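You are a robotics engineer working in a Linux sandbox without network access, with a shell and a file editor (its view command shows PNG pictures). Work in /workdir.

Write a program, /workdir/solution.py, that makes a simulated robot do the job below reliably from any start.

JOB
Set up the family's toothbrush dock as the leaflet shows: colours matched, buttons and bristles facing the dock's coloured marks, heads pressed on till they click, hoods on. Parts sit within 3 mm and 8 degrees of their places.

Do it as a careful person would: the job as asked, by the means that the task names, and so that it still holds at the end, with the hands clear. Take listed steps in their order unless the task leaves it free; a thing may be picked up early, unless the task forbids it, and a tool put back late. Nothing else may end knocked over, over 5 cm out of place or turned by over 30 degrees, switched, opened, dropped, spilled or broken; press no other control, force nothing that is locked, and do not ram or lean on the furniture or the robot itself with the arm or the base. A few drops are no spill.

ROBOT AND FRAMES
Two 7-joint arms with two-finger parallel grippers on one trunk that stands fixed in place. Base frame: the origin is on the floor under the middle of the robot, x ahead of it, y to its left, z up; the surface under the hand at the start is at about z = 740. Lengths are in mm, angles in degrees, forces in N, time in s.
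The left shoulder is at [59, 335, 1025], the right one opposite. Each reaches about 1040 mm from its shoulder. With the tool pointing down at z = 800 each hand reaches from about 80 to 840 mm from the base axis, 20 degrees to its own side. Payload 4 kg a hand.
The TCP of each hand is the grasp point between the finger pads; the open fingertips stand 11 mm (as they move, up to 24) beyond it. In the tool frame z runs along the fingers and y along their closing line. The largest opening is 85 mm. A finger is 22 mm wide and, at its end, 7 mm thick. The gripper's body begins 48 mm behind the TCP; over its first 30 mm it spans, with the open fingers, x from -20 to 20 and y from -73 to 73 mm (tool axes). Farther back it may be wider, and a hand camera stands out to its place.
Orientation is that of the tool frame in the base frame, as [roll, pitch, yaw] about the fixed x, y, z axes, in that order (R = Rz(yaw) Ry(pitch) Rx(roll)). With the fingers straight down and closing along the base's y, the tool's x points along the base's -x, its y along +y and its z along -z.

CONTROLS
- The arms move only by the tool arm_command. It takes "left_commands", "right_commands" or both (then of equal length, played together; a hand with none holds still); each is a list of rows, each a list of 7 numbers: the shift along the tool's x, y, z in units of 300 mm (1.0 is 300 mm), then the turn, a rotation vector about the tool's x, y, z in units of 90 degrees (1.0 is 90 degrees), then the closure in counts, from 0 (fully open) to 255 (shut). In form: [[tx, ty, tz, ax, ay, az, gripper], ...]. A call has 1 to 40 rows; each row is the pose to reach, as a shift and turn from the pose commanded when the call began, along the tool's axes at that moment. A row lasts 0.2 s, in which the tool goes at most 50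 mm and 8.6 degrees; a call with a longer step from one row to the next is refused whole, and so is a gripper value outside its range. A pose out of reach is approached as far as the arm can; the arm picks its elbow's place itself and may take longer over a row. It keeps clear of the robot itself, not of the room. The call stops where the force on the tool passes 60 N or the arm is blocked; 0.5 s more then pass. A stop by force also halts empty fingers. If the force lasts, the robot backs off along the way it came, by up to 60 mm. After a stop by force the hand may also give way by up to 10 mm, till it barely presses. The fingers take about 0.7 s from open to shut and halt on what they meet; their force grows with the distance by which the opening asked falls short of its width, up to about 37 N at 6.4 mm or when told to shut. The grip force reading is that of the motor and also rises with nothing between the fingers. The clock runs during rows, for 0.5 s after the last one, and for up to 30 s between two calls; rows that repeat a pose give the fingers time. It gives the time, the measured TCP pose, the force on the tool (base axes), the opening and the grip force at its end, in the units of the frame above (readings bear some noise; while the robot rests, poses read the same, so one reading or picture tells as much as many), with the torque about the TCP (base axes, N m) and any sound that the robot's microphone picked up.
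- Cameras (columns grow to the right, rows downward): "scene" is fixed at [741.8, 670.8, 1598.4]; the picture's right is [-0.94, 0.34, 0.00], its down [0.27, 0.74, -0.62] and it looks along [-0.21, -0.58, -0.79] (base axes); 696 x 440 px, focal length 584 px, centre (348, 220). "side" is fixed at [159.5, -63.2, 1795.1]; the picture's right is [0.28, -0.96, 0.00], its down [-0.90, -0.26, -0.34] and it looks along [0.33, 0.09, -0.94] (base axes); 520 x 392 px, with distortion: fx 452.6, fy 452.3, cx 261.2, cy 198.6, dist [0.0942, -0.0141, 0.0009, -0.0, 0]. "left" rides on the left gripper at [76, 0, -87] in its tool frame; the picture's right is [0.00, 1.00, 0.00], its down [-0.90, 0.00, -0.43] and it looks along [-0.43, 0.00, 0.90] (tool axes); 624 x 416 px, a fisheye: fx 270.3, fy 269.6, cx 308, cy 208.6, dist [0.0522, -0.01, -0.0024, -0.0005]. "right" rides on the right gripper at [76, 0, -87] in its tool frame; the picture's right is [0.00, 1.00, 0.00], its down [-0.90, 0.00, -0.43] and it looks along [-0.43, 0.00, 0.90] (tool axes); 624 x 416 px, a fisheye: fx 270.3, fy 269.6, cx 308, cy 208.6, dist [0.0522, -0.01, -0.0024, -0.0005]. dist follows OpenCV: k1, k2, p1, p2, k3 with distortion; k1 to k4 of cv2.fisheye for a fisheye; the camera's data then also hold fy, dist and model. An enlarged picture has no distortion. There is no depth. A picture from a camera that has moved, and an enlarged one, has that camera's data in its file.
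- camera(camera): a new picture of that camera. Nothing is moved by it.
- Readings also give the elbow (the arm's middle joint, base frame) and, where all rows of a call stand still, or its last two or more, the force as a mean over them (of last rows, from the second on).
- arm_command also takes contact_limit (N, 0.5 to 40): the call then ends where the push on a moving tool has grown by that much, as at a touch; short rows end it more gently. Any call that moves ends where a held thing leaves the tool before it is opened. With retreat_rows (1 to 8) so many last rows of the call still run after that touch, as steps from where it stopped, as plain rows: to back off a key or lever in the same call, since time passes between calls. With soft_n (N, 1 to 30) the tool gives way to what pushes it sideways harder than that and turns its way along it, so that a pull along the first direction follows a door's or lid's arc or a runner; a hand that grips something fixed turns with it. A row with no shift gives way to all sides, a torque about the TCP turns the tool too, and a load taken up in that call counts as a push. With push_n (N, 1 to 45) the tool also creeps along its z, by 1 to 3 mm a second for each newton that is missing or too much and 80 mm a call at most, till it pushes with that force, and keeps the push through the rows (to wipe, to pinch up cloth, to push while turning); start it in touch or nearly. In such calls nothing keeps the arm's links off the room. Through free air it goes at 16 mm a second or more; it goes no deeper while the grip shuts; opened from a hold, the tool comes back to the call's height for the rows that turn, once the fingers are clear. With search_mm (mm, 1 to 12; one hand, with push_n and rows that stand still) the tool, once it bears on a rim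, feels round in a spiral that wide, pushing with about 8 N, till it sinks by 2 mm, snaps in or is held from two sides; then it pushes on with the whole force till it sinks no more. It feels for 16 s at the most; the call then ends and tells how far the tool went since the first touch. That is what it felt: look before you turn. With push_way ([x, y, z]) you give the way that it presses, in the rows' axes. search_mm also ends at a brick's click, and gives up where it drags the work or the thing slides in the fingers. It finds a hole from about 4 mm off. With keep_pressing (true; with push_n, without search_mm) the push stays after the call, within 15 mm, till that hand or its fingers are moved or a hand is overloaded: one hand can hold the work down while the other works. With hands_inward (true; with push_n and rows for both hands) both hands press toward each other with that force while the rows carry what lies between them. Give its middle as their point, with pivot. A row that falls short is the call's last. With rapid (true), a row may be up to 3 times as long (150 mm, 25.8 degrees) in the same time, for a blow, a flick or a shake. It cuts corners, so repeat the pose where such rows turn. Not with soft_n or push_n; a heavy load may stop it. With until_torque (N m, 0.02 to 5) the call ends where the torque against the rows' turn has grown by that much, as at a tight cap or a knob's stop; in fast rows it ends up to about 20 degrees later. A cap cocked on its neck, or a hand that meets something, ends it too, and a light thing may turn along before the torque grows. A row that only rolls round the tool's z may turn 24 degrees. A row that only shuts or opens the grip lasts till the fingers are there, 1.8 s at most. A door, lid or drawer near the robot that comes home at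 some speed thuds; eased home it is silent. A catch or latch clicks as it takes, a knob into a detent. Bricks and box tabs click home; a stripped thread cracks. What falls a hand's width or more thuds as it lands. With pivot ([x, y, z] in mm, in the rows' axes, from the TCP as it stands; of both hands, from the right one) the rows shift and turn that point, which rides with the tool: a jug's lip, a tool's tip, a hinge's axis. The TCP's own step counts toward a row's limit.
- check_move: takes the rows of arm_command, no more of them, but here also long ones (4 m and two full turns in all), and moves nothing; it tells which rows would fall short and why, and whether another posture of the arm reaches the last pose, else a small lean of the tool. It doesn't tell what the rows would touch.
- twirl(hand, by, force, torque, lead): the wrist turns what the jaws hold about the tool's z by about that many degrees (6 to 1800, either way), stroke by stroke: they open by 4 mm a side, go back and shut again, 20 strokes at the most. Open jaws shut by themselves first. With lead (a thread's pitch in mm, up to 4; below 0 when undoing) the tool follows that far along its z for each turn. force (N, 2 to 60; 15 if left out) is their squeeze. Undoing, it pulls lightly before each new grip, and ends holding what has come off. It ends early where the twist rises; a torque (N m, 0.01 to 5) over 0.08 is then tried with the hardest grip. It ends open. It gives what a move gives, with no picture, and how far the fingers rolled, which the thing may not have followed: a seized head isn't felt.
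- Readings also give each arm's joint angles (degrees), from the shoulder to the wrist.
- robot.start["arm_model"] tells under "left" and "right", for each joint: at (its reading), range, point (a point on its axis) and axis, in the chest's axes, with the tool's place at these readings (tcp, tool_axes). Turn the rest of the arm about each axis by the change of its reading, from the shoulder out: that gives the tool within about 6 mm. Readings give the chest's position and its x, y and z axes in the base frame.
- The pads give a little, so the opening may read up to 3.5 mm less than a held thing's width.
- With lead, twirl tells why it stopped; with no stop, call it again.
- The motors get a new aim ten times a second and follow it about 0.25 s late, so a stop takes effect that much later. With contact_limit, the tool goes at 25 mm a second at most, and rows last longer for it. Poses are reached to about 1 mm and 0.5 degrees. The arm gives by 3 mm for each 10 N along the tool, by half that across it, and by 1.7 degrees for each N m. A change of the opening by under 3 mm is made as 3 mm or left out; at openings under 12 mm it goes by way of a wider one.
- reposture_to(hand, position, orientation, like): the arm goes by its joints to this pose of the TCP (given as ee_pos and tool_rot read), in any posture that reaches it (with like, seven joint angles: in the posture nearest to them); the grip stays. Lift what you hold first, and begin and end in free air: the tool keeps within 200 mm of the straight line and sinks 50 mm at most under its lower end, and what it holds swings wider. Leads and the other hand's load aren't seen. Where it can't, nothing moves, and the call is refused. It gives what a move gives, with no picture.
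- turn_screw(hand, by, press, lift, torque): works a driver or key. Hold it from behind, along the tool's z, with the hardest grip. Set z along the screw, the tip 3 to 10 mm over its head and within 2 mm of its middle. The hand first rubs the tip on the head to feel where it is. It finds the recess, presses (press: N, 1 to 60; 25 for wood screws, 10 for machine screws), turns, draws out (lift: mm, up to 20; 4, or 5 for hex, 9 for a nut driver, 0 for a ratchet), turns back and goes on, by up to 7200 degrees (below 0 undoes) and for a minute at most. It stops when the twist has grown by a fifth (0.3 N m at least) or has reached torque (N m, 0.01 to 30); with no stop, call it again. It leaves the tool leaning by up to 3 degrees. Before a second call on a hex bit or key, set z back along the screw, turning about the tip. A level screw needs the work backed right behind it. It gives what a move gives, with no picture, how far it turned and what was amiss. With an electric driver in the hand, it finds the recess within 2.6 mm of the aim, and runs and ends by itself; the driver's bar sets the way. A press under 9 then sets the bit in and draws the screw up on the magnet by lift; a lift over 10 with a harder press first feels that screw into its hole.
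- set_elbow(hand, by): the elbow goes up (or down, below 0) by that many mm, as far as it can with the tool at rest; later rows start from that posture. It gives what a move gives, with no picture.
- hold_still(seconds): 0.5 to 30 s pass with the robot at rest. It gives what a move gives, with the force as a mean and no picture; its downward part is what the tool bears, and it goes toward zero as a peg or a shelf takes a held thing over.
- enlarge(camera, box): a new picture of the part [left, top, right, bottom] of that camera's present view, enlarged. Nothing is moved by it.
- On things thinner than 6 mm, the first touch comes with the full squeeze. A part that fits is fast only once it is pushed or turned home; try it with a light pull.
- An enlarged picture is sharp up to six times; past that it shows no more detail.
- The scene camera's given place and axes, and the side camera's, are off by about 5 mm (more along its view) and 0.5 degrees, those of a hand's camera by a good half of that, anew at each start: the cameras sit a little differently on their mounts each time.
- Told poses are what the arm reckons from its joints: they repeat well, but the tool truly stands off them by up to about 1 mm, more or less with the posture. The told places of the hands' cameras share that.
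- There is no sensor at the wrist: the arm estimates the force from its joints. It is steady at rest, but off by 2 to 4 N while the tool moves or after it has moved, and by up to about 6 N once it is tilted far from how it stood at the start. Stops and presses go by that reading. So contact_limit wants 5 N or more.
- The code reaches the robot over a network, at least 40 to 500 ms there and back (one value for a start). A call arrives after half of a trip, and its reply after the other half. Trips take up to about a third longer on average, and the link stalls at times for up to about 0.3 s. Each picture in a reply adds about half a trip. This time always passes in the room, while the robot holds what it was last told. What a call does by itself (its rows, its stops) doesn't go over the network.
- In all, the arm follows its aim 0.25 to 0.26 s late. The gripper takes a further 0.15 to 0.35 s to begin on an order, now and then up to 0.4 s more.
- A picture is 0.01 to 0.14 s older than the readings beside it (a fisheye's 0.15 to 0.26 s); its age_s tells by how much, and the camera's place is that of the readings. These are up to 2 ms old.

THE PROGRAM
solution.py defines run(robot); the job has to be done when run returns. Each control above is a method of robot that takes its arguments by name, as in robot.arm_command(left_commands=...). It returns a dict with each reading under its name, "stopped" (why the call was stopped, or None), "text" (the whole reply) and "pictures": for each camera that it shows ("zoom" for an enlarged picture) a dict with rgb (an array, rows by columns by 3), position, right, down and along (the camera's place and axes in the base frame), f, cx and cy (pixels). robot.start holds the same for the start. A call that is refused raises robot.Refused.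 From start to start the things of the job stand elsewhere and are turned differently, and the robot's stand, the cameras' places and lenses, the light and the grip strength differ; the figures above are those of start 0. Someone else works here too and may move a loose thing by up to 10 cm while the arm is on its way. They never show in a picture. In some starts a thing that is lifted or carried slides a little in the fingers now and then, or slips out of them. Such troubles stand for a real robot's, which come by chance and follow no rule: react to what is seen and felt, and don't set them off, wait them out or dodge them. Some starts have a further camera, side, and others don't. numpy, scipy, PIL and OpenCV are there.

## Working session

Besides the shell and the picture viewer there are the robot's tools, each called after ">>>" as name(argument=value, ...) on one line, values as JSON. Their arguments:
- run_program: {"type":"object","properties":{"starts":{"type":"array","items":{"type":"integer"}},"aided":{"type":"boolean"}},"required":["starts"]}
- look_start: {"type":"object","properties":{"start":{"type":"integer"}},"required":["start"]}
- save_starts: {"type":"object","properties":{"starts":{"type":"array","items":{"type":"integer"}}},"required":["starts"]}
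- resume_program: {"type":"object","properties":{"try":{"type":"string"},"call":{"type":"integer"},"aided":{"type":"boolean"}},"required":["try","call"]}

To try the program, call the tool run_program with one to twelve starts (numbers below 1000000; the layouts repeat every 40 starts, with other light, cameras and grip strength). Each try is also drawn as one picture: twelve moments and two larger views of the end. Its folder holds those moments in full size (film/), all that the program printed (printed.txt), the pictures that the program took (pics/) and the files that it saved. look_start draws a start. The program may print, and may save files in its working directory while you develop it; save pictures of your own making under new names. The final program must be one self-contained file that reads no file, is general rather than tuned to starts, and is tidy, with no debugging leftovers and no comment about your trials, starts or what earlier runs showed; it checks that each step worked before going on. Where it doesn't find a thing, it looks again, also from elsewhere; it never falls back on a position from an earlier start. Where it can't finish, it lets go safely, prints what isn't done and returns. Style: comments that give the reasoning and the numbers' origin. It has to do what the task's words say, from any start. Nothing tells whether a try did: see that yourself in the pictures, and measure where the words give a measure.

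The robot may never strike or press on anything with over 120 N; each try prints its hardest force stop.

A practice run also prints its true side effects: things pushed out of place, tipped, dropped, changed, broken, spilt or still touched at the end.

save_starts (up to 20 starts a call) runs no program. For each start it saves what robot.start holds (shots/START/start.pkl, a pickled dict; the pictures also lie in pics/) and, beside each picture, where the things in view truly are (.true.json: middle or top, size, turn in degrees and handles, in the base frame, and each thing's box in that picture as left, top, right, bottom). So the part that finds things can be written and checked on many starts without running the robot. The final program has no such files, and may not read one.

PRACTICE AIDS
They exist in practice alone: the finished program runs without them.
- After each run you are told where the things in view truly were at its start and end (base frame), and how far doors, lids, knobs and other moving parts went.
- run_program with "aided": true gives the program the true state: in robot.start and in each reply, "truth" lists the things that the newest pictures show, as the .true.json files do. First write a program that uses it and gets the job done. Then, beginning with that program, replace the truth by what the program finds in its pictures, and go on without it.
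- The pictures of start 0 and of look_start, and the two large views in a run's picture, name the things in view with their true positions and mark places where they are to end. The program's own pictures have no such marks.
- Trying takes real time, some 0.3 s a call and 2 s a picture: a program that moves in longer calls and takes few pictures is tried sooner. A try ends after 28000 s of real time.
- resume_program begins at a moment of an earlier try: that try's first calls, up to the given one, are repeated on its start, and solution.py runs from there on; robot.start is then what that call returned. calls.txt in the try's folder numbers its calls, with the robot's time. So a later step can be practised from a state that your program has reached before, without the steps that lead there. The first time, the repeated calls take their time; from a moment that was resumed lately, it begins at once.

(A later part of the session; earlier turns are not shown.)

```bash
cd /workdir && cat dev/src/50_plan.py
```

```text
# ---------------------------------------------------------------------------------------------
# The things, the room they make up, and planning in it
# ---------------------------------------------------------------------------------------------

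# grip_z:   height of the grip on the part; the pads reach at most `grip_depth` lower. That keeps
#           them off a handle's button and, with a ring, off the table.
# faces:    (azimuth of the hand, y of the grip's middle, width) for a part that isn't round.
# width:    of a round part. squeeze: how far the asked opening falls short of the width.
# period:   the turn about its axis after which it fits the same; 0 if any turn does.
# twist:    how far it may be seen turned from its seat. Later steps turn a handle by up to 4 degrees.
# seat:     its foot when in place, from the socket's middle at table height.
# entry:    how far above its seat it first meets what takes it.
# binds:    from this height above its seat on it is well in, and may grip what takes it.
# rests:    the ways other than upright in which it can lie, as the direction that is then down.
# patch:    length and width of the patch of paint that it shows when it lies.
Kind = collections.namedtuple(
    "Kind", "name height grip_z grip_depth faces width squeeze period twist seat entry binds rests patch")
BEAKERS = Kind("beaker", 80, 75, 13, None, 55.5, 4, 0, 0, (0, 0, 22), 12, 6, ((1, 0, -0.054),), (65, 50))
HANDLES = Kind("handle", 169, 117, 11, None, 26.5, 9, 360, 3, (0, 0, 9), 25, 18, ((1, 0, 0),), (124, 26))
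RINGS = Kind("collar ring", 8, 6, 4.3, None, 17.2, 5, 0, 0, (0, 0, 148.8), 29, 5.5, ((1, 0, 0),), (15, 12))
HEADS = Kind("head", 74, 63, 9, ((90, 0.3, 12), (270, 0.3, 12), (0, -4.7, 15.2), (180, -4.7, 15.2)),
             None, 9, 360, 4, (0, 0, 158), 20, 15,
             ((0, 1, 0.07), (0, -1, -0.1), (1, -0.15, 0.015), (-1, -0.15, 0.015)), (74, 10))
HOODS = Kind("hood", 28, 17, 10, ((90, 0, 17.5), (270, 0, 17.5), (0, 0, 20.5), (180, 0, 20.5)),
             None, 4.5, 180, 5, (0, -4.8, 207), 25, 18, ((1, 0, 0), (0, 1, 0), (0, 0, 1)), (24, 19))
STEPS = (BEAKERS, HANDLES, RINGS, HEADS, HOODS)
TILTS = (-38, -30, -15, 0, 10, 20, 30, 38, 46, 54, 62)  # beyond these the hand's body meets the table
AZIMUTHS = np.arange(0, 360, 15.0)


def shape_of(kind, colour):
    if kind in (HANDLES, RINGS):
        return (handle_shape if kind is HANDLES else ring_shape)(colour)
    return {BEAKERS: BEAKER, HEADS: HEAD, HOODS: HOOD}[kind]


def on_brush(kind):
    """Where a part of this kind sits, in the frame of its brush's handle."""
    return pose(np.subtract(kind.seat, HANDLES.seat))


def surface(shape, spacing):
    """Points all over a shape, about `spacing` apart."""
    points = np.vstack([piece.surface(spacing) for piece in solids(shape)])
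    return points[np.unique((points / (0.6 * spacing)).round(), axis=0, return_index=True)[1]]


@functools.lru_cache(None)
def hand_points(opening):
    fingers = finger_shape(opening)
    corners = [piece.corners for piece in fingers]
    return np.vstack([*corners, surface(fingers[:4], 4), surface(fingers[4:], 7), surface(HAND_BODY, 11)])


class Body:
    """Something that stands in the room. When it is lost, its pose is where it was last seen."""

    def __init__(self, name, shape, T):
        self.name, self.shape, self.pose, self.lost, self.reliefs = name, shape, T, False, {}
        self.paint = shape[0].paint
        self.corners = np.vstack([piece.corners for piece in shape])

    def __str__(self):
        return self.name

    def points(self):
        return surface(self.shape, 6)

    def relief(self, margin):
        """The cells that it covers when grown by `margin`, and the height of its top there."""
        key = margin, self.pose.tobytes()
        if key not in self.reliefs:
            corners = apply(self.pose, self.corners)[:, :2]
            cells = np.nonzero(((GRID > corners.min(0) - 2 * margin) & (GRID < corners.max(0) + 2 * margin)).all(-1))
            sky = self.pose[:3, 3] + 1e5 * UP
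            floor = np.column_stack([GRID[cells], np.full(len(cells[0]), TABLE_Z)])
            back = inverse(self.pose)
            share = np.min([piece.entry(apply(back, sky), apply(back, floor), margin)
                            for piece in solids(self.shape)], axis=0)
            self.reliefs[key] = cells, sky[2] + share * (TABLE_Z - sky[2])
        return self.reliefs[key]

    def whereabouts(self, margin):
        """Like `relief`, for a thing that may have been moved by 100 mm."""
        half_x, half_y, height = self.corners.max(axis=0)
        foot = TABLE_Z if self.lost else self.pose[2, 3]
        place = upright(self.pose[:3, 3], yaw_of(self.pose))
        return footprint(place, half_x + 100 + margin, half_y + 100 + margin), foot + height + margin

    def bears(self, other):
        """Whether that thing stands over this one's footprint."""
        return (np.abs(apply(inverse(self.pose), other.pose[:3, 3])[:2]) < self.corners[:, :2].max(0)).all()


class Part(Body):
    def __init__(self, kind, colour, T):
        super().__init__(f"{colour} {kind.name}" if colour else kind.name, shape_of(kind, colour), T)
        self.kind, self.colour = kind, colour
        self.socket = None  # its x on the dock once it is in place
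        self.checked = False  # it has been seen to sit there
        self.doubts = 0  # looks in a row that didn't confirm that
        self.needs_press = False
        self.yaw_known = kind is not HANDLES
        self.gripped_at = None

    def lose(self, last_seen):
        self.lost, self.socket, self.pose = True, None, last_seen
        self.yaw_known = self.kind is not HANDLES

    @property
    def middle(self):
        return apply(self.pose, self.kind.height / 2 * UP)

    @property
    def standing(self):
        return lean_of(self.pose) < 30

    @property
    def lying(self):
        return 30 <= lean_of(self.pose) < 150

    @property
    def heading(self):
        return bearing_of(self.pose[:, 2 if self.lying else 0])

    def rested(self, axes, place):
        """Its pose when it is turned like that and rests with its middle over `place`."""
        middle = axes[:, 2] * self.kind.height / 2
        return pose(place - (*middle[:2], (self.corners @ axes[2]).min()), axes)

    def faces(self):
        faces = self.kind.faces or [(azimuth, 0, self.kind.width) for azimuth in AZIMUTHS]
        if self.lying:  # the fingers close level and across its length
            _, middle, width = faces[0 if abs(self.pose[2, 0]) < 0.7 else 2]
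            return [(0, middle, width), (180, middle, width)]
        return faces

    def grip_point(self, face):
        """Where it is gripped, in its own frame. Upside down, that is as far from its other end."""
        z = self.kind.grip_z if lean_of(self.pose) < 150 else self.kind.height - self.kind.grip_z
        return np.array([0, face[1], z])

    def grasp(self, face, tilt):
        """The tool pose that takes the part by this face."""
        point = apply(self.pose, self.grip_point(face))
        # The grip's point lies `depth` over the pads' lowest corner and as far within them as can be.
        depth = min(self.kind.grip_depth, point[2] - apply(self.pose, self.corners)[:, 2].min() - 1.7)
        sine, cosine = np.sin(np.radians(abs(tilt))), np.cos(np.radians(tilt))
        from_side = min(11, 0.5 * depth / max(sine, 1e-6))
        from_tip = (depth - from_side * sine) / cosine
        on_pad = np.sign(tilt) * (from_side - 11), 0, fingertip_z(face[2]) - from_tip
        axes = tool_axes(self.heading + face[0], tilt)
        return pose(point - axes @ on_pad, axes)


def cells_of(points):
    cells = ((points[..., :2] - GRID[0, 0]) / CELL).round().astype(int)
    return tuple(np.clip(cells, 0, np.array(GRID.shape[:2]) - 1).T)


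def clearances(ground, T, points):
    world = apply(T, points)
    return world[:, 2] - ground[cells_of(world)]


def lift(ground, T, points):
    """How far a thing at T has to rise for its points to clear the ground."""
    return -clearances(ground, T, points).min()


def upright_tilt(held):
    """The tilt of the tool at which a part that it holds like that stands upright."""
    return np.degrees(np.arctan2(held[0, 2], -held[2, 2]))


def usable(tilt):
    return TILTS[0] - 4 < tilt < TILTS[-1] + 4


class Plan(collections.namedtuple("Plan", "cost arm part face tilt opening held goal")):
    """A way to take a part: `held` is its pose in the tool frame, `goal` the pose that it is brought to."""

    @property
    def tool(self):
        return self.part.grasp(self.face, self.tilt)


def cheapest_first(plans):
    return sorted((plan for plan in plans if plan.cost < np.inf), key=lambda plan: plan.cost)


class Room:
    """Heights over the table's cells. Nothing overhangs, so from a free pose the way up is free."""

    def __init__(self):
        self.bodies = []
        self.table = np.ones(GRID.shape[:2], bool)
        self.walls = ~self.table
        self.uncharted = 270.0  # till the table has been surveyed, the leaflet's height counts all over

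    def set_table(self, table):
        """Walls may stand close round the table, except on the robot's side."""
        self.table, self.uncharted = table, 0.0
        self.walls = ~ndimage.binary_dilation(table, iterations=int(45 / CELL))
        self.walls &= (GRID[..., 0] > 500) | (np.abs(GRID[..., 1]) > 600)

    def ground(self, margin, without=(), floor=0.8):
        chart = np.where(self.walls, 3000.0, TABLE_Z + floor + self.uncharted)
        lost = [body for body in self.bodies if body.lost]
        for body in self.bodies:
            if body not in without:
                adrift = body.lost or any(other.bears(body) for other in lost if not isinstance(other, Part))
                cells, top = body.whereabouts(margin) if adrift else body.relief(margin)
                chart[cells] = np.maximum(chart[cells], top)
        return chart

    def route(self, arm, start, end, points, margin=22, without=(), low=False):
        """Up, across and down. The wrist swings about the shoulder, so it stays within reach, and
        the hand turns the way that its last joint allows. A `low` route climbs only near its end."""
        ground = self.ground(margin, without, floor=min(margin, 12))
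        ends = []
        for T in start, end:
            wrist, (azimuth, tilt) = arm.wrist(T), attitude(T)
            ends.append([bearing_of(wrist), np.hypot(*wrist[:2]), wrap(azimuth - bearing_of(wrist)), tilt, T[2, 3]])
        if gap(start, arm.pose)[0] < 5:
            ends[0][2] = wrap(ends[0][2] + arm.sign * arm.joints[6]) - arm.sign * arm.joints[6]
        change = np.abs(np.subtract(*ends))
        count = int(max(gap(start, end)[0] / 20, change[0] / 2.5, change[2:4].max() / 5)) + 2
        path = []
        for bearing, radius, roll, tilt, z in np.linspace(*ends, count):
            axes = tool_axes(bearing + roll, tilt)
            place = arm.shoulder + radius * spin([0, 0, bearing])[:, 0] + WRIST_TO_TCP * axes[:, 2]
            path.append(pose((*place[:2], min(z, start[2, 3]) if low else z), axes))
        need = np.array([T[2, 3] + max(lift(ground, T, points), 0) for T in path])
        leaving = np.logical_and.accumulate(need > 1300)[:-1].sum()  # a start too near a wall has to be left
        need[:leaving] = start[2, 3]
        need[-1] = max(need[-1], end[2, 3])
        if need.max() > 1300:
            arm.shunned.append(end)
            raise Setback("no way round the walls")
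        apart = np.abs(np.subtract.outer(np.arange(count), np.arange(count)))
        heights = (need - 20 * np.maximum(apart - 1, 0)).max(axis=1)  # an even ramp over each obstacle
        path = [shifted(T, (z - T[2, 3]) * UP) for T, z in zip(path, heights)]
        # Rows may be twice as long as these samples. A repeated pose keeps a corner from being cut.
        return path[:1] + path[:-1:2] + path[-1:] * 2 + [end]

    def pose_costs(self, without):
        """A function that prices a tool pose by the arm's strain and the hand's clearance."""
        grounds = [(self.ground(margin, without), price) for margin, price in ((12, 1), (6, 4), (2.5, np.inf))]
        memo = {}

        def cost(arm, T, opening, rise):
            key = arm.side, round(opening), T.round(2).tobytes()
            if key not in memo:
                total = 0.5 * (arm.strain(T) + arm.strain(shifted(T, rise * UP)))
                for ground, price in grounds:
                    if total == np.inf or lift(ground, T, hand_points(round(opening))) <= 0:
                        break
                    total += price
                memo[key] = total
            return memo[key]

        return cost

    def picks(self, arms, part, cost=None):
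        """Every way to take the part, as plans without a goal."""
        cost, found = cost or self.pose_costs([part]), []
        for arm, face, tilt in itertools.product(arms, part.faces(), TILTS):
            tool = part.grasp(face, tilt)
            # A tilt of 20 lets the camera look nearly down on the part and still see its foot.
            liking = ((tilt - (10 if part.kind is RINGS else 20)) / 25) ** 2 + (face[1] < -1)
            total, opening = min((cost(arm, tool, face[2] + spare, 70) + price, face[2] + spare)
                                 for spare, price in ((16, 0), (9, 1.5)))
            found.append(Plan(total + liking, arm, part, face, tilt, opening, inverse(tool) @ part.pose, None))
        return cheapest_first(found)

    @staticmethod
    def plans(picks, goal, period, cost):
        """The ways to go on from these picks to `goal`, turned by any multiple of `period`."""
        goals = turned(goal, np.arange(0, 360, period or 15.0))
        return cheapest_first(
            pick._replace(goal=T, cost=pick.cost + cost(pick.arm, T @ inverse(pick.held), pick.face[2] + 9,
                                                        pick.part.kind.entry + 25))
            for pick in picks for T in goals)

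    def elbow_room(self, without):
        """How far each cell is from the next thing and from the table's edge, up to 90 mm."""
        free = self.table & (self.ground(2.5, without) < TABLE_Z + 2)
        return np.minimum(ndimage.distance_transform_edt(free) * CELL, 90)

    def free_spots(self, part, wishes=tuple(itertools.product((470, 600), (-200, 0, 200)))):
        """Places on the table with room all round, near the wished ones (those that both hands reach)."""
        room = self.elbow_room([part])
        return [T[:3, 3] for wish in wishes
                for T in peaks((room > 30) * (room + 200 - 0.2 * np.linalg.norm(GRID - wish, axis=-1)), 1, 0, 0)]

    def layings(self, picks, spots, leans=(0,)):
        """The ways to go on from these picks to a spot on the table, with the part at one of the leans."""
        found = []
        for part in {pick.part for pick in picks}:
            cost, ground = self.pose_costs([part]), self.ground(12, [part])
            for pick, lean in itertools.product((pick for pick in picks if pick.part is part), leans):
                tilt = wrap(upright_tilt(pick.held) + lean)
                for spot, azimuth in itertools.product(spots, AZIMUTHS) if usable(tilt) else ():
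                    goal = part.rested(tool_axes(azimuth, tilt) @ pick.held[:3, :3], spot)
                    # A small part that was turned over may leave the pads lower than itself; it is
                    # then let go that far above the table.
                    tool = goal @ inverse(pick.held)
                    drop = max(TABLE_Z + 1 - apply(tool, hand_points(round(pick.face[2]))[:32])[:, 2].min(), 0)
                    if drop < 13 and lift(ground, shifted(goal, UP), part.corners) <= 0:
                        price = pick.cost + drop / 5 + cost(pick.arm, shifted(tool, drop * UP), pick.face[2] + 9, 50)
                        found.append(pick._replace(cost=price, goal=shifted(goal, drop * UP)))
        return cheapest_first(found)

    def relays(self, arms, part, leans, onward):
        """Ways to set the part down at one of the leans so that a second grip can go on with it.
        `onward` gives the ways that go on from a list of picks."""
        stand_in, first = copy.copy(part), {}
        for plan in self.layings(self.picks(arms, part)[:40], self.free_spots(part), leans):
            stand_in.pose = plan.goal
            turn = round(stand_in.heading / 30) if part.kind.period or stand_in.lying else 0
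            first.setdefault((*stand_in.middle[:2].round(), turn), plan)
        there, found = self.pose_costs([part]), []
        for plan in list(first.values())[:48]:
            stand_in.pose = plan.goal
            ways_on = onward(self.picks(arms, stand_in, there))
            found += [plan._replace(cost=plan.cost + then.cost) for then in ways_on[:1]]
        return cheapest_first(found)

    def rightings(self, arms, part):
        """Yields the ways to stand a fallen part up, then the ways to lay it so that it can be."""
        yield self.layings(self.picks(arms, part), self.free_spots(part, [part.middle[:2]]) + self.free_spots(part))
        yield self.relays(arms, part, (-90, 90), lambda picks: [p for p in picks if usable(upright_tilt(p.held))])

    def pinches(self, arms, points, without):
        """Ways to get the pads round some of these points, as (price, arm, pose, width), the best first."""
        cost, ground, found = self.pose_costs(without), self.ground(2.5, without, floor=1.5), []
        points = points[points[:, 2] > points[:, 2].max() - 70]  # the fingers are no longer than that
        middle = points.mean(axis=0)
        along = (points - middle) @ np.linalg.svd(points - middle, full_matrices=False)[2][0]
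        for out in np.unique(np.linspace(along.min(), along.max(), 7)[1:-1] * (np.ptp(along) > 50)):
            spot = points[np.abs(along - out) < 15].mean(axis=0)
            local = [(points - spot) @ spin([0, 0, azimuth]) for azimuth in AZIMUTHS]
            spans = np.array([np.percentile(p[np.abs(p[:, 0]) < 11, 1], (0, 100)) for p in local])
            widths = np.ptp(spans, axis=1)
            # Where the width is least, the pads lie flat on the part and it won't be squeezed out.
            square = widths < np.minimum(np.minimum(np.roll(widths, 1), np.roll(widths, -1)) + 0.5, 75)
            for i, tilt, aside in itertools.product(np.nonzero(square)[0], TILTS, (-7, 0, 7)):
                axes, opening = tool_axes(AZIMUTHS[i], tilt), widths[i] + 9
                T = pose(spot - axes @ (aside, -spans[i].mean(), fingertip_z(widths[i]) - 8), axes)
                T = shifted(T, max(lift(ground, T, hand_points(round(opening))) + 0.1, 0) * UP)
                x, _, z = apply(inverse(T), spot)
                short = z - fingertip_z(widths[i])
                if short < 2 and abs(x) < 9:
                    price = abs(out) / 12 + abs(x) / 5 + beyond(short, -4, 3) + (tilt / 40) ** 2
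                    found += [(price + cost(arm, T, opening, 50), arm, T, widths[i]) for arm in arms]
        return sorted((way for way in found if way[0] < np.inf), key=lambda way: way[0])

    def vantages(self, arm, points, cameras, attitudes=None):
        """Free tool poses whose camera shows the points, as (price, pose), the best first.
        `cameras` are (price, place) pairs."""
        ground, hand = self.ground(22, floor=22), hand_points(85)
        found, now = [], attitude(arm.pose)[0]
        for azimuth, tilt in attitudes or itertools.product(AZIMUTHS, (0, 15, 30, 45)):
            axes = tool_axes(azimuth, tilt)
            for price, camera in cameras:
                T = pose(camera - axes @ CAMERA[:3, 3], axes)
                seen = apply(inverse(T @ CAMERA), points)
                across, down = (seen[:, :2] / np.maximum(seen[:, 2:], 1)).T
                # The open fingers reach up to 0.2 below the picture's middle, the palm to 0.55.
                lowest = np.where(np.abs(across) < 0.17, 0.42, 0.17)
                if np.abs(across).max() < 0.7 and down.min() > -0.7 and (down < lowest).all():
                    found.append((price + arm.strain(T) + abs(wrap(azimuth - now)) / 120, T))
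        found.sort(key=lambda entry: entry[0])
        return ((cost, T) for cost, T in found if cost < np.inf and lift(ground, T, hand) <= 0)
```

```bash
cd /workdir && sed -n 268,595p dev/src/60_job.py
```

```text
                return
            # The dock is as white as a head, and the beaker has no paint to go by.
            holders = {HEADS: [self.rack], BEAKERS: []}.get(body.kind, [self.dock, self.rack])
            known = [(other.shape, other.pose) for other in self.room.bodies if not other.lost and other not in holders]
            lumps = []
            for odds, place in self.suspects(body, [view.screened(known) for view in views], holders):
                reach = body.kind.height / 2
                close = [arm.zoom(circle(reach, place, 8), 35) for arm in self.circle_round(place, 220)]
                if self.identify(body, place, close):
                    return
                if odds > 0.4 and body.paint in TINTS and len(close) > 1:
                    lumps.append(carve([view.screened(known) for view in close], body.paint, place, reach + 25))
            # Its paint is there but its outline doesn't fit, so it leans on something.
            for lump in lumps:
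                if len(lump) > 40:
                    return self.fetch(body, lump)
        raise Setback(f"the {body} is nowhere to be seen")

    def find_holder(self, holder, views):
        half_x, half_y, height = holder.corners.max(axis=0)
        found = Survey(views).slab(holder.paint, height, half_x, half_y)
        if found is None:
            return False
        found = upright(found[:3, 3], yaw_of(holder.pose) + wrap(yaw_of(found) - yaw_of(holder.pose), 180))
        found = search(holder.shape, turned(found, (-2, 0, 2)), views, 8)
        found = fit(holder.shape, found, views, ON_TABLE, reach=4).pose
        self.shift(holder, upright((*found[:2, 3], TABLE_Z), yaw_of(found)))
        return True

    def suspects(self, part, views, holders):
        """Where the views show something like the part, on the table or the holders, as (odds, place)."""
        floor = np.full(GRID.shape[:2], TABLE_Z)
        for holder in holders:
            half_x, half_y, height = holder.corners.max(axis=0)
            floor[footprint(holder.pose, half_x, half_y)] += height
        survey = Survey(views, floor)
        length, width = part.kind.patch
        free = ndimage.binary_erosion(self.room.table, iterations=6)  # the table's edge is known to 15 mm
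        for x, colour in self.colours.items():  # the dock's marks have the parts' paints
            if colour == part.paint or {colour, part.paint} == {"pink", "red"}:
                free &= ~footprint(self.dock.pose @ pose((x, -33, 0)), 17, 14)
        found = [(min(area / (0.4 * width ** 2), (1.5 * length * width / area) ** 2, 1), middle)
                 for middle, area in survey.patches(part.paint, min(width / 2, 10), free)]
        if part.kind is BEAKERS:
            found += [(1, T[:2, 3]) for T in survey.cups(2, free)]
        # Most things come to rest within a hand's width or two of where they fell.
        found = [(size * np.exp(-np.linalg.norm(middle - part.pose[:2, 3]) / 400),
                  np.array([*middle, floor[cells_of(middle)]])) for size, middle in found if size > 0.25]
        return sorted(found, key=lambda entry: -entry[0])[:4]

    def identify(self, part, place, views):
        """Tries the part at that place in each way that it can rest. Returns whether one fits the views."""
        kind, blockers, results = part.kind, self.blockers(upright(place), [part]), []
        for down in (0, 0, -1), *kind.rests:
            axes = Rotation.align_vectors([-UP], [down])[0].as_matrix()
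            stand_in = copy.copy(part)
            stand_in.pose = part.rested(axes, place)
            turns = np.arange(0, 360, 10) if stand_in.lying or kind.faces else [0]
            reach = 16 + kind.height / 8
            stand_in.pose = search(part.shape, turned(stand_in.pose, turns, stand_in.middle), views, reach, blockers)
            for guess in turned(stand_in.pose, (0, 180) if len(turns) > 1 else [0], stand_in.middle):
                guesses = turned(guess, np.arange(-6, 7, 2) if len(turns) > 1 else [0], stand_in.middle)
                results.append(self.fit_at_rest(part, search(part.shape, guesses, views, 6, blockers), views, blockers))
        ground = self.room.ground(0, [body for body in self.room.bodies if body.lost], floor=0)
        for result in sorted(results, key=lambda result: -result.evidence):
            # Straight edges of other things can feign an outline, so the paint has to be there too.
            shares = [view.paint_at(part.paint, apply(result.pose, part.points), blockers)
                      for view in views] if part.paint in TINTS else [1]
            if result.support > SEEN and np.mean([share for share in shares if share is not None] or 0) > 0.4 \
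                    and np.mean(clearances(ground, result.pose, part.points) < -3) < 0.1:
                part.pose, part.lost = result.pose, False
                return True
        return False

    def fetch(self, part, points):
        """Pinches a part that can't be taken the usual way, wherever it allows, and lays it in the open."""
        without = [part] + [body for body in self.room.bodies if body.lost]
        middle, cost = points.mean(axis=0), self.room.pose_costs(without)
        if part.lost:
            axes = Rotation.align_vectors([np.linalg.svd(points - middle, full_matrices=False)[2][0]], [UP])[0]
            part.pose = pose(middle, axes.as_matrix()) @ pose(-part.kind.height / 2 * UP)
        spots = self.room.free_spots(part, [middle[:2], (500, middle[1])]) + self.room.free_spots(part)
        for _, arm, T, width in self.room.pinches(self.arms, points, without)[:15]:
            ends = [shifted(T, (spot - middle) * (1, 1, 0)) for spot in spots if np.hypot(*(spot - middle)[:2]) > 25]
            end = min(ends, key=lambda E, arm=arm, T=T: cost(arm, E, 85, 40) + gap(E, T)[0] / 150, default=T)
            self.make_way(arm)
            if arm.can_follow(self.room.route(arm, arm.aim, T, hand_points(85), without=without)[::2] + [T, end]):
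                break
        else:
            raise Setback(f"the {part} is out of the fingers' reach")
        arm.asked_opening = width + 9
        self.travel(arm, shifted(T, 45 * UP), margin=8, without=without)
        arm.feel([T], step=5)
        arm.grip(0)
        if not 2 < arm.opening < width + 4:
            arm.shunned.append(T)
            arm.grip(width + 9)
            arm.move([shifted(T, 45 * UP)], step=10)
            part.lose(part.pose)
            raise Setback(f"the fingers didn't close well on the {part}")
        arm.load, arm.held, part.gripped_at = part, inverse(arm.pose) @ part.pose, arm.opening
        self.travel(arm, shifted(end, 20 * UP), margin=9, without=without)
        self.lower(arm, without)
        part.lose(part.pose)

    def lower(self, arm, without):
        """Goes down till the load or the fingers are on the table, and lets go."""
        room = -lift(self.room.ground(0, without, floor=1.5), arm.aim, hand_points(round(arm.opening)))
        arm.feel([shifted(arm.aim, -room * UP)])
        self.let_go(arm, arm.pose @ arm.held)

    def let_go(self, arm, T):
        part, arm.load = arm.load, None
        part.pose, part.lost = T, False
        arm.grip(part.gripped_at + 10)
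        rise = lift(self.room.ground(6), arm.aim, hand_points(round(arm.opening / 2)))
        arm.move([shifted(arm.aim, np.clip(rise, 25, 70) * UP)], step=12)


# ---------------------------------------------------------------------------------------------
# The job
# ---------------------------------------------------------------------------------------------

# Where to aim, in the hand's level axes, at one try after another. The camera is least sure of the
# way that the hand points, so that is varied first.
AIMS = ((0, 0), (0, 0), (1.2, 0), (-1.2, 0), (0, 1.2), (0, -1.2))
# The spreads of a load's pose: as gripped, drawn down by its weight, and thrown about.
FIRM, DRAWN_DOWN, SWUNG = (1, 0.8, 0.3, 0.4, 0.7, 1), (0.6, 0.8, 6, 0.4, 0.7, 1), (8, 1.5, 10, 3, 12, 4)
CLICK_FORCE = 46.0  # N; push fits take up to 45, and the arm stops by itself at 60


class Job(Workplace):
    def __init__(self, robot):
        super().__init__(robot)
        self.setbacks = collections.Counter()  # by their wording, and by (kind, socket)
        self.turns = collections.Counter()  # by part; each one loosens the limit by a degree
        self.looked_over = False  # the last look at everything has begun

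    # ----- taking ------------------------------------------------------------------------------

    def peek(self, arm, T, points, side):
        """A pose near T, turned like it, in which the fingers and their load don't hide the points."""
        screens = [(finger_shape(max(arm.opening, arm.asked_opening)) + HAND_BODY[:1], np.eye(4))]
        if arm.load:
            screens.append((arm.load.shape, arm.held))
        ground, frame, found = self.room.ground(10, [arm.load]), spin([0, 0, attitude(T)[0]]), []
        for back, aside, up in grid_of(range(-15, 91, 15), (0, 20), (0, 20)):
            P = shifted(T, frame @ (-back, side * aside, up))
            P = shifted(P, max(lift(ground, P, self.bulk(arm)), 0) * UP)
            local = apply(inverse(P), points)
            hidden = np.any([piece.entry(apply(inverse(S), CAMERA[:3, 3]), apply(inverse(S), local), 2.5) < 1
                             for shape, S in screens for piece in solids(shape)], axis=0)
            price = 10 * hidden.mean() + gap(P, T)[0] / 60 + 0.3 * arm.strain(P) - abs(side) * aside / 30
            found.append((price, P))
        return min(found, key=lambda entry: entry[0])[1]

    def take(self, plan):
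        """Picks the part up. Returns False, with nothing touched, if it stands other than planned."""
        arm, part = plan.arm, plan.part
        shown = part.points[np.abs(part.points[:, 2] - part.grip_point(plan.face)[2]) < 53]
        arm.asked_opening = plan.opening
        self.travel(arm, self.peek(arm, shifted(plan.tool, 45 * UP), apply(part.pose, shown), 0))
        views = [arm.zoom(apply(part.pose, shown), 16)]
        shift, turn = self.measure(part, views, 14)
        if part.kind is HANDLES and shift > 3:
            part.yaw_known = False
        if shift > 5 or turn > 7 or (part.standing and not part.yaw_known):
            return False
        for _ in range(3):
            self.reach_for(plan)
            self.measure(part, views + [arm.zoom(apply(part.pose, shown), 8)], 4)
            if gap(arm.pose, plan.tool)[0] < 1.6:
                break
        self.close_on(plan)
        loose = apply(part.pose, part.corners)[:, 2].min() < TABLE_Z + 4
        arm.move([shifted(arm.aim, (14 if loose else part.kind.entry + 5) * UP)], step=8, rest=0)
        arm.check_load()
        return True

    def over(self, plan):
        """The pose over the grip in which the fingers are clear of the part."""
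        rise = lift(self.room.ground(4), plan.tool, hand_points(round(plan.face[2] / 2)))
        return shifted(plan.tool, max(rise, 25) * UP)

    def reach_for(self, plan):
        arm = plan.arm
        if gap(arm.pose, plan.tool)[0] > 12:
            self.travel(arm, self.over(plan), margin=4)
        if arm.feel([plan.tool], step=5)["stopped"] and gap(arm.pose, plan.tool)[0] > 2.5:
            self.give_up_grip(plan, "met something on their way to")

    def close_on(self, plan):
        arm, part, width = plan.arm, plan.part, plan.face[2]
        held, point = inverse(arm.pose) @ part.pose, part.grip_point(plan.face)
        arm.grip(width - part.kind.squeeze)
        if abs(arm.opening - width) > 2.2:
            self.give_up_grip(plan, "didn't close well on")
        # Closing draws the part to the middle and squares its faces to the pads.
        axes = (inverse(plan.tool) @ part.pose if part.kind.faces else held)[:3, :3]
        arm.held = pose(apply(held, point) * (1, 0, 1), axes) @ pose(-point)
        arm.load, part.gripped_at = part, arm.opening

    def give_up_grip(self, plan, trouble):
        plan.arm.shunned.append(plan.tool)
        plan.arm.grip(plan.opening)
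        plan.arm.move([self.over(plan)], step=10)
        raise Setback(f"the fingers {trouble} the {plan.part}")

    def measure_load(self, arm):
        """Finds how the load sits in the fingers, where it may have slid or swung. Returns whether it shows."""
        part = arm.load
        shape = part.shape + (CREASES + PANEL * part.yaw_known if part.kind is HANDLES else [])
        # The fingers leave little of it to see, so a wrong pose can fit too. The freer fit is
        # therefore the last resort, and any change has to fit clearly better.
        for spread, border in (DRAWN_DOWN, 10), (SWUNG, 27):
            view = arm.zoom(apply(arm.pose @ arm.held, part.points), border)
            guess = view.tool @ arm.held
            grip = pose(apply(view.tool, (0, 0, fingertip_z(arm.opening) - 8)), tool_axes(attitude(view.tool)[0], 0))
            sunk, (place, ahead, aside) = shifted(guess, -5 * UP), grip[:3, [3, 0, 1]].T
            if spread is DRAWN_DOWN:
                starts = [search(shape, [sunk], [view], 6, plane=UP[None])]
            else:
                swings = np.linspace(-30, 30, 11) * min(100 / part.kind.height, 1)
                starts = [search(shape, turned(T, (-5, 0, 5), place, ahead), [view], 20, plane=np.array([ahead, UP]))
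                          for T in turned(sunk, swings, place, aside)]
            firm = fit(shape, guess, [view], FIRM, frame=grip)
            slid = likeliest(fit(shape, guess, [view], spread, start=T, frame=grip) for T in starts)
            result = slid if slid.support > SEEN and slid.evidence > 1.25 * firm.evidence else firm
            if result.support > (0.68 if spread is DRAWN_DOWN else 0.45):
                arm.held = inverse(view.tool) @ result.pose
                return True
        return False

    # ----- placing -----------------------------------------------------------------------------

    def stack(self, x):
        """The parts in place at that socket, from the bottom up."""
        return [part for kind in STEPS for part in self.parts if part.kind is kind and part.socket == x]

    @staticmethod
    def as_one(stack):
        """The shape of a whole stack in which each part sits right, and its pose."""
        shape = [piece for part in stack for piece in moved(part.shape, on_brush(part.kind))]
        return shape, upright(stack[0].pose[:3, 3], yaw_of(stack[-1].pose))

    def seat_of(self, kind, x):
        return self.dock.pose @ pose(np.add(kind.seat, (x, 0, 0)))

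    def carry_to_dock(self, arm, T):
        """Comes in square to the dock, and so not over the beaker or the other brushes."""
        side = np.sign(apply(inverse(self.dock.pose), arm.pose[:3, 3])[1])
        before = shifted(T, side * 115 * self.dock.pose[:3, 1])
        detour = np.linalg.norm((arm.pose - T)[:2, 3]) > 130 and arm.strain(before) < 6
        self.travel(arm, *([before] if detour else []), T)

    def view_seat(self, arm, x, goal):
        """Brings the load over its seat. Returns a view of the dock there, or two of the brush."""
        entry, stack, views = arm.load.kind.entry, self.stack(x), []
        if not stack:
            self.carry_to_dock(arm, shifted(goal, (entry + 27) * UP) @ inverse(arm.held))
            return [arm.zoom(apply(self.dock.pose, (x, 0, 34)), 85)]
        points = np.vstack([apply(below.pose, below.points) for below in stack])
        points = points[points[:, 2] > points[:, 2].max() - 45]
        for side in 1, -1:
            T = self.peek(arm, shifted(goal, (entry + 12) * UP) @ inverse(arm.held), points, side)
            if views:
                self.travel(arm, T, margin=9)
            else:
                self.carry_to_dock(arm, T)
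            views.append(arm.zoom(points, 10))
        return views

    def measure_socket(self, part, x, goal, views):
        """Returns `goal` as moved by what the views show of the dock round an empty socket."""
        blockers = self.blockers(goal, [part, self.dock])
        guess = search(DOCK, [self.dock.pose], views, 8, blockers)
        result = fit(DOCK, guess, views, (3, 3, 0.6, 0.1, 0.1, 1), blockers, frame=guess @ pose((x, 0, 34)))
        if result.support < SEEN:
            self.dock.lost = True
            raise Setback("the dock isn't where it was")
        was = self.dock.pose
        self.shift(self.dock, upright(result.pose[:3, 3], yaw_of(result.pose)))
        return shifted(self.dock.pose @ inverse(was) @ goal,
                       apply(result.pose, (x, 0, 34)) - apply(self.dock.pose, (x, 0, 34)))

    def measure_stack(self, part, x, goal, views):
        """Returns `goal` as moved by what the views show of the brush that takes the part."""
        stack = self.stack(x)
        shape, base = self.as_one(stack)
        blockers = self.blockers(base, [part, *stack])
        result = fit(shape, search(shape, [base], views, 7, blockers), views, IN_SOCKET, blockers)
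        if result.support < 0.45:
            self.dock.lost = True
            for below in stack:
                below.checked = False
            raise Setback(f"the brush for the {part} isn't where it was")
        mouth = on_axis(result.pose @ on_brush(part.kind), part.kind.entry)[0]
        twist = wrap(yaw_of(result.pose) - yaw_of(self.dock.pose)) if part.kind is HOODS else 0  # it follows the head
        return upright(mouth - part.kind.entry * UP, yaw_of(goal) + twist)

    def put(self, arm, x, goal):
        """Sets the load into its seat at socket x and lets go."""
        part, kind = arm.load, arm.load.kind
        for aim in AIMS:
            views, held = self.view_seat(arm, x, goal), arm.held
            seen = self.measure_load(arm)
            room = self.room.pose_costs([part, *self.stack(x)])(arm, goal @ inverse(arm.held), arm.opening + 9, 0)
            if not seen or (max(gap(held, arm.held)) > 5 and room == np.inf):
                raise Setback(f"the {part} has shifted too far in the fingers")
            views = [view.screened([(part.shape, view.tool @ arm.held)]) for view in views]
            seat = (self.measure_stack if self.stack(x) else self.measure_socket)(part, x, goal, views)
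            tool = seat @ inverse(arm.held)
            tool = shifted(tool, spin([0, 0, attitude(tool)[0]])[:, :2] @ aim)
            above = shifted(tool, (kind.entry + 6) * UP)
            self.travel(arm, shifted(above, 8 * UP), margin=4)
            arm.go([above])
            # A head starts to grip its shaft 10 mm short of its seat; from there on it is pressed.
            clicked = arm.feel([above, shifted(tool, (11 if kind is HEADS else -1.5) * UP)]).get("heard")
            arm.check_load()
            if arm.pose[2, 3] - tool[2, 3] < kind.binds or not self.comes_off(arm, x):
                break
            arm.go([shifted(arm.aim, max(above[2, 3] + 5 - arm.aim[2, 3], 0) * UP)])
        else:
            for below in self.stack(x):
                below.checked = False
            raise Setback(f"the {part} won't go on")
        part.needs_press = kind is HEADS and not (clicked or arm.press(CLICK_FORCE))
        self.let_go(arm, seat)
```

```bash
cd /workdir && cat dev/debug.py; grep -n "shifted too far\|SETDOWN" runs/025_start19/log.txt | head -12
```

```text
# ======== debug hooks (dev builds only) ========
import pickle, time, traceback, os
np.set_printoptions(precision=1, suppress=True, linewidth=220)
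_LOG = open('log.txt', 'w'); _N = [0]; _T0 = time.time(); _CALLS = [0]; _LAST = [None]; _SEEN = {}
def log(*a): print(*a, file=_LOG, flush=True)
def _s(T): return '(%.1f %.1f %.1f y%.1f l%.1f)' % (*T[:3, 3], bearing_of(T[:, 2]) if 30 < lean_of(T) < 150 else yaw_of(T), lean_of(T))
def _t(T): return '(%.1f %.1f %.1f az%.0f t%.0f)' % (*T[:3, 3], *attitude(T))
def _draw(view, shape, T, blockers, label):
    l = Outline(shape, T, view, blockers, count=150); k = 400 / max(view.rgb.shape[:2])
    im = np.zeros((400, 400, 3), np.uint8); r = cv2.resize(view.rgb, None, fx=k, fy=k, interpolation=cv2.INTER_AREA); im[:r.shape[0], :r.shape[1]] = r[:400, :400]
    if len(l.points):
        w = max(0.5 * l.scale, 2.5); m, q = l.edges(view, w)
        for p, mm, qq in zip(l.pixels, m, q):
            cv2.circle(im, tuple(np.int32(np.round(((p + .5) * k - .5) * 16))), 12, (0, 255, 0) if qq > 0.4 and abs(mm) < 0.6 * w else (255, 0, 0), -1, cv2.LINE_AA, 4)
    cv2.putText(im, label, (3, 393), 0, 0.45, (255, 255, 0), 1, cv2.LINE_AA)
    return im
_fit = fit
_sh = lambda s: [(p.corners, p.paint, p.facing) for p in s]
def fit(shape, guess, views, spread, blockers=(), **k):
    r = _fit(shape, guess, views, spread, blockers, **k); _N[0] += 1
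    who = [f.name for f in traceback.extract_stack() if not f.name.startswith('<') and f.name not in ('fit_at_rest', 'g', 'likeliest')][-2]
    log(f'    fit{_N[0]} {who} {_s(guess)}>{_s(r.pose)} s={r.support:.2f} e={r.evidence:.0f}')
    for i, v in enumerate(views[-3:]):
        cv2.imwrite(f'f{_N[0]:03d}_{i}.jpg', _draw(v, shape, r.pose, blockers, f'{_N[0]} {who} {r.support:.2f}')[..., ::-1], [1, 80])
    pickle.dump(dict(who=who, shape=_sh(shape), guess=guess, pose=r.pose, support=r.support, spread=spread, k={a: b for a, b in k.items() if a != 'eye'},
                     blockers=[(_sh(s), T) for s, T in blockers if len(s) < 6],
                     views=[dict(n=v.n, told=v.told, mount=v.eye.mount, tint=v.eye.table_tint, blockers=[(_sh(s), T) for s, T in v.blockers]) for v in views]), _PK); _PK.flush()
    return r
_PK = open('fits.pkl', 'wb')
_vi = View.__init__
def _vinit(self, picture, *a, **k):
    _vi(self, picture, *a, **k); self.n = tuple(picture['position']) + (picture['f'], picture['cx'], picture['cy'])
View.__init__ = _vinit
def _wrap(cls, name, before=None, after=None):
    f = getattr(cls, name)
    def g(self, *a, **k):
        if before:
            t = before(self, *a, **k)
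            if t: log(t)
        r = f(self, *a, **k)
        if after:
            t = after(self, r, *a, **k)
            if t: log(t)
        return r
    setattr(cls, name, g)
def _after_move(s, r, path, *a, **k):
    who = [f.name for f in traceback.extract_stack() if f.name not in ('g', 'go', 'feel', 'travel', '_after_move', '_dropping', 'ease')][-1]
    e = (s.pose[:3, 3] - path[-1][:3, 3]) if len(path) else ''
    return f'      #{_CALLS[0]} {s.side[0]} {who} {_t(s.pose)} e{e} w{s.opening} F{s.force} J{s.joints.round().astype(int)}' + (f' STOP {r["stopped"].split(": ")[-1][:40]}' if r['stopped'] else '') + (f' HEARD {r["heard"]}' if r.get('heard') else '')
def _dump(s):
    d = dict(arms=[(a.eye.mount, a.eye.table_tint, a.shift, a.commanded, a.asked_opening) for a in s.arms], table=np.packbits(s.room.table), colours=s.colours,
             fixed=[(b.pose, b.lost) for b in (s.dock, s.rack, s.leaflet)],
             parts=[(STEPS.index(p.kind), p.colour, p.pose, {k: v for k, v in vars(p).items() if isinstance(v, (bool, float, int, type(None), np.floating)) and k != 'colour'}) for p in s.parts])
    pickle.dump(d, open(f'state{_CALLS[0]:04d}.pkl', 'wb'))
def _restore(s, d):
    for a, v in zip(s.arms, d['arms']): a.eye.mount, a.eye.table_tint, a.shift, _, a.asked_opening = v
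    s.room.set_table(np.unpackbits(d['table'])[:GRID[..., 0].size].reshape(GRID.shape[:2]) > 0); s.colours = d['colours']
    s.dock, s.rack, s.leaflet = [Body(n, sh, v[0]) for n, sh, v in zip(('dock', 'rack', 'leaflet'), (DOCK, RACK, LEAFLET), d['fixed'])]
    s.dock.lost, s.rack.lost = d['fixed'][0][1], d['fixed'][1][1]
    s.parts = []
    for k, c, T, more in d['parts']:
        s.parts.append(Part(STEPS[k], c, T)); vars(s.parts[-1]).update(more)
    s.room.bodies = [s.dock, s.leaflet, s.rack, *s.parts]
_wrap(Arm, 'move', after=_after_move)
_wrap(Arm, 'raise_elbow', before=lambda s: abs(s.joints[2]) > 25 and f'      elbow {s.side} J{s.joints.round().astype(int)}')
_wrap(Arm, 'can_follow', after=lambda s, r, *a: None if r else f'   check failed {s.side}: {_LAST[0]["text"].split("fall short")[-1][:12]} {_LAST[0]["text"].split("(",1)[-1][:130]}')
_wrap(Job, 'advance', before=lambda s: _dump(s) if s.colours and not any(a.load for a in s.arms) else None)
_wrap(Job, 'fill', before=lambda s, k, x: f'FILL {k.name} {x} call {_CALLS[0]} real {time.time()-_T0:.0f}')
_wrap(Job, 'find', before=lambda s, b: f'FIND {b} {_s(b.pose)} call {_CALLS[0]} real {time.time()-_T0:.0f}', after=lambda s, r, b: f'  FOUND {b} lost={b.lost} {_s(b.pose)}')
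_wrap(Job, 'suspects', after=lambda s, r, *a: f'  suspects {[(round(float(o),2), p.round().tolist()) for o, p in r]} lost: {[str(b) for b in s.room.bodies if b.lost]}')
_wrap(Job, 'turn_in_place', before=lambda s, p, a: f'  TURN {p} {p.socket} by {a:.1f} call {_CALLS[0]}')
_wrap(Job, 'take', before=lambda s, p: f'  TAKE {p.part} {_s(p.part.pose)} {p.arm.side} face {np.array(p.face)} tilt {p.tilt} open {p.opening} cost {p.cost:.1f} goal {_s(p.goal)}')
_wrap(Job, 'calibrate', after=lambda s, r, a, d: f'  MOUNT {a.side} {len(r)} views {a.eye.mount[:3,3]} {10 * spin_vector(a.eye.mount[:3,:3])} dock {_s(s.dock.pose)}')
_wrap(Job, 'put', before=lambda s, a, x, g: f'  PUT call {_CALLS[0]}')
_wrap(Job, 'check', before=lambda s, p: f'CHECK {p} {p.socket} call {_CALLS[0]}')
_wrap(Job, 'see_on_seat', after=lambda s, r, p: f'   off {None if r is None else round(r, 1)} {_s(inverse(s.seat_of(p.kind, p.socket)) @ p.pose)}')
_wrap(Job, 'fetch', before=lambda s, p, t: f'  DRAG {p} lost={p.lost} n{len(t)} {t.mean(0)} {np.ptp(t, axis=0)} call {_CALLS[0]}')
_wrap(Job, 'set_down', before=lambda s, a, g: f'  SETDOWN {_s(g)} call {_CALLS[0]}')
for _n in 'measure_socket', 'measure_stack': _wrap(Job, _n, after=lambda s, r, *a: f'   seat {_s(r)}')
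_wrap(Job, 'take_stock', after=lambda s, r, *a: 'PARTS ' + '; '.join(f'{p} {p.pose[:2,3].round().astype(int)}' + ' LOST' * p.lost for p in s.parts) + f' dock {_s(s.dock.pose)}')
_adv = Job.advance
def _advance(s):
    try: return _adv(s)
    except (ValueError, IndexError, cv2.error): log('!! ERROR', traceback.format_exc()); raise
Job.advance = _advance
_si = Setback.__init__
def _sinit(self, *a): _si(self, *a); log('!! SETBACK', *a, 'call', _CALLS[0])
Setback.__init__ = _sinit
_HELD = {}
def _truth(tr, r):
    things = tr['things'] if isinstance(tr, dict) else tr
    out = []; skip = None
    for arm in (_JOB[0].arms if _JOB else []):
        if arm.load and arm.side + '_ee_pos' in r:
            T = pose(r[arm.side + '_ee_pos'], Rotation.from_euler('xyz', r[arm.side + '_tool_rot'], degrees=True).as_matrix())
            mid = apply(T @ arm.held, arm.load.corners); mid = (mid.min(0) + mid.max(0)) / 2
            same = [t for t in things if arm.load.kind.name in t['name'] and 'centre' in t and 'rack' not in t['name'] and np.linalg.norm(t['centre'] - mid) < 25]
            if same:
                skip = t = min(same, key=lambda t: np.linalg.norm(t['centre'] - mid)); loc = apply(inverse(T), t['centre'])
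                key = arm.side, id(arm.load), arm.load.gripped_at, arm.load.pose.tobytes(); old = _HELD.setdefault(key, loc)
                if np.linalg.norm(loc - old) > 2.2:
                    _HELD[key] = loc; log(f'!! SLID {arm.load} by {T[:3,:3] @ (loc - old)} tool {loc - old} t{t["tilt"]} call {_CALLS[0]}')
    for t in things:
        if t is skip: continue
        c = np.array(t.get('centre', t.get('top', [0, 0, 0]))); key = (*c, t.get('yaw') or 0, t.get('tilt') or 0); old = _SEEN.setdefault(t['name'], [])
        if not any(np.abs(np.subtract(o[:3], c)).max() < 2.5 and abs(wrap(o[3] - key[3])) < 3 and abs(o[4] - key[4]) < 3 for o in old):
            old.append(key); out.append(f"{t['name'].replace('toothbrush ', '').replace('collar ', '')} {c.astype(int)} y{key[3]:.0f} t{key[4]}")
    if out: log('        truth', '; '.join(out))
class _Proxy:
    def __init__(s, r): s._r = r; s.start = r.start; s.Refused = r.Refused
    def __getattr__(s, n):
        def call(**k):
            _CALLS[0] += 1
            try: r = getattr(s._r, n)(**k)
            except Exception as e: log('!! REFUSED', n, e); _LAST[0] = dict(text=str(e)); raise
            _LAST[0] = r
            if r.get('truth'): _truth(r['truth'], r)
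            return r
        return call
_RESUME = None; _HOOK = None; _JOB = []
def run(robot):
    try:
        proxy = _Proxy(robot)
        if _RESUME:
            proxy.start = dict(robot.start); proxy.start['pictures'] = {s: robot.camera(camera=s)['pictures'][s] for s in ('left', 'right')}
        job = Job(proxy)
        if _RESUME: _restore(job, pickle.loads(_RESUME))
        _JOB.append(job)
        if _HOOK: _HOOK(job)
        else: job.work(); job.withdraw(); job.report()
    except Exception: log(traceback.format_exc()); print(traceback.format_exc()[-300:])
    log('END calls', _CALLS[0], 'real', round(time.time() - _T0))
242:  SETDOWN (620.0 -153.0 740.0 y-45.0 l0.0) call 216
468:!! SETBACK the head has shifted too far in the fingers call 387
469:  SETDOWN (778.7 -100.0 740.2 y163.6 l1.5) call 387
586:  SETDOWN (551.0 -9.0 740.0 y-150.0 l0.0) call 482
629:!! SETBACK the head has shifted too far in the fingers call 509
630:  SETDOWN (620.0 -154.2 740.2 y178.6 l1.9) call 509
684:!! SETBACK the head has shifted too far in the fingers call 537
685:  SETDOWN (620.0 -151.1 740.4 y179.8 l2.9) call 537
742:  SETDOWN (532.5 23.0 747.0 y-60.0 l90.0) call 577
775:  SETDOWN (532.5 23.0 747.0 y-60.0 l90.0) call 605
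806:  SETDOWN (532.5 23.0 747.0 y-60.0 l90.0) call 633
837:  SETDOWN (532.5 23.0 747.0 y-60.0 l90.0) call 661
```

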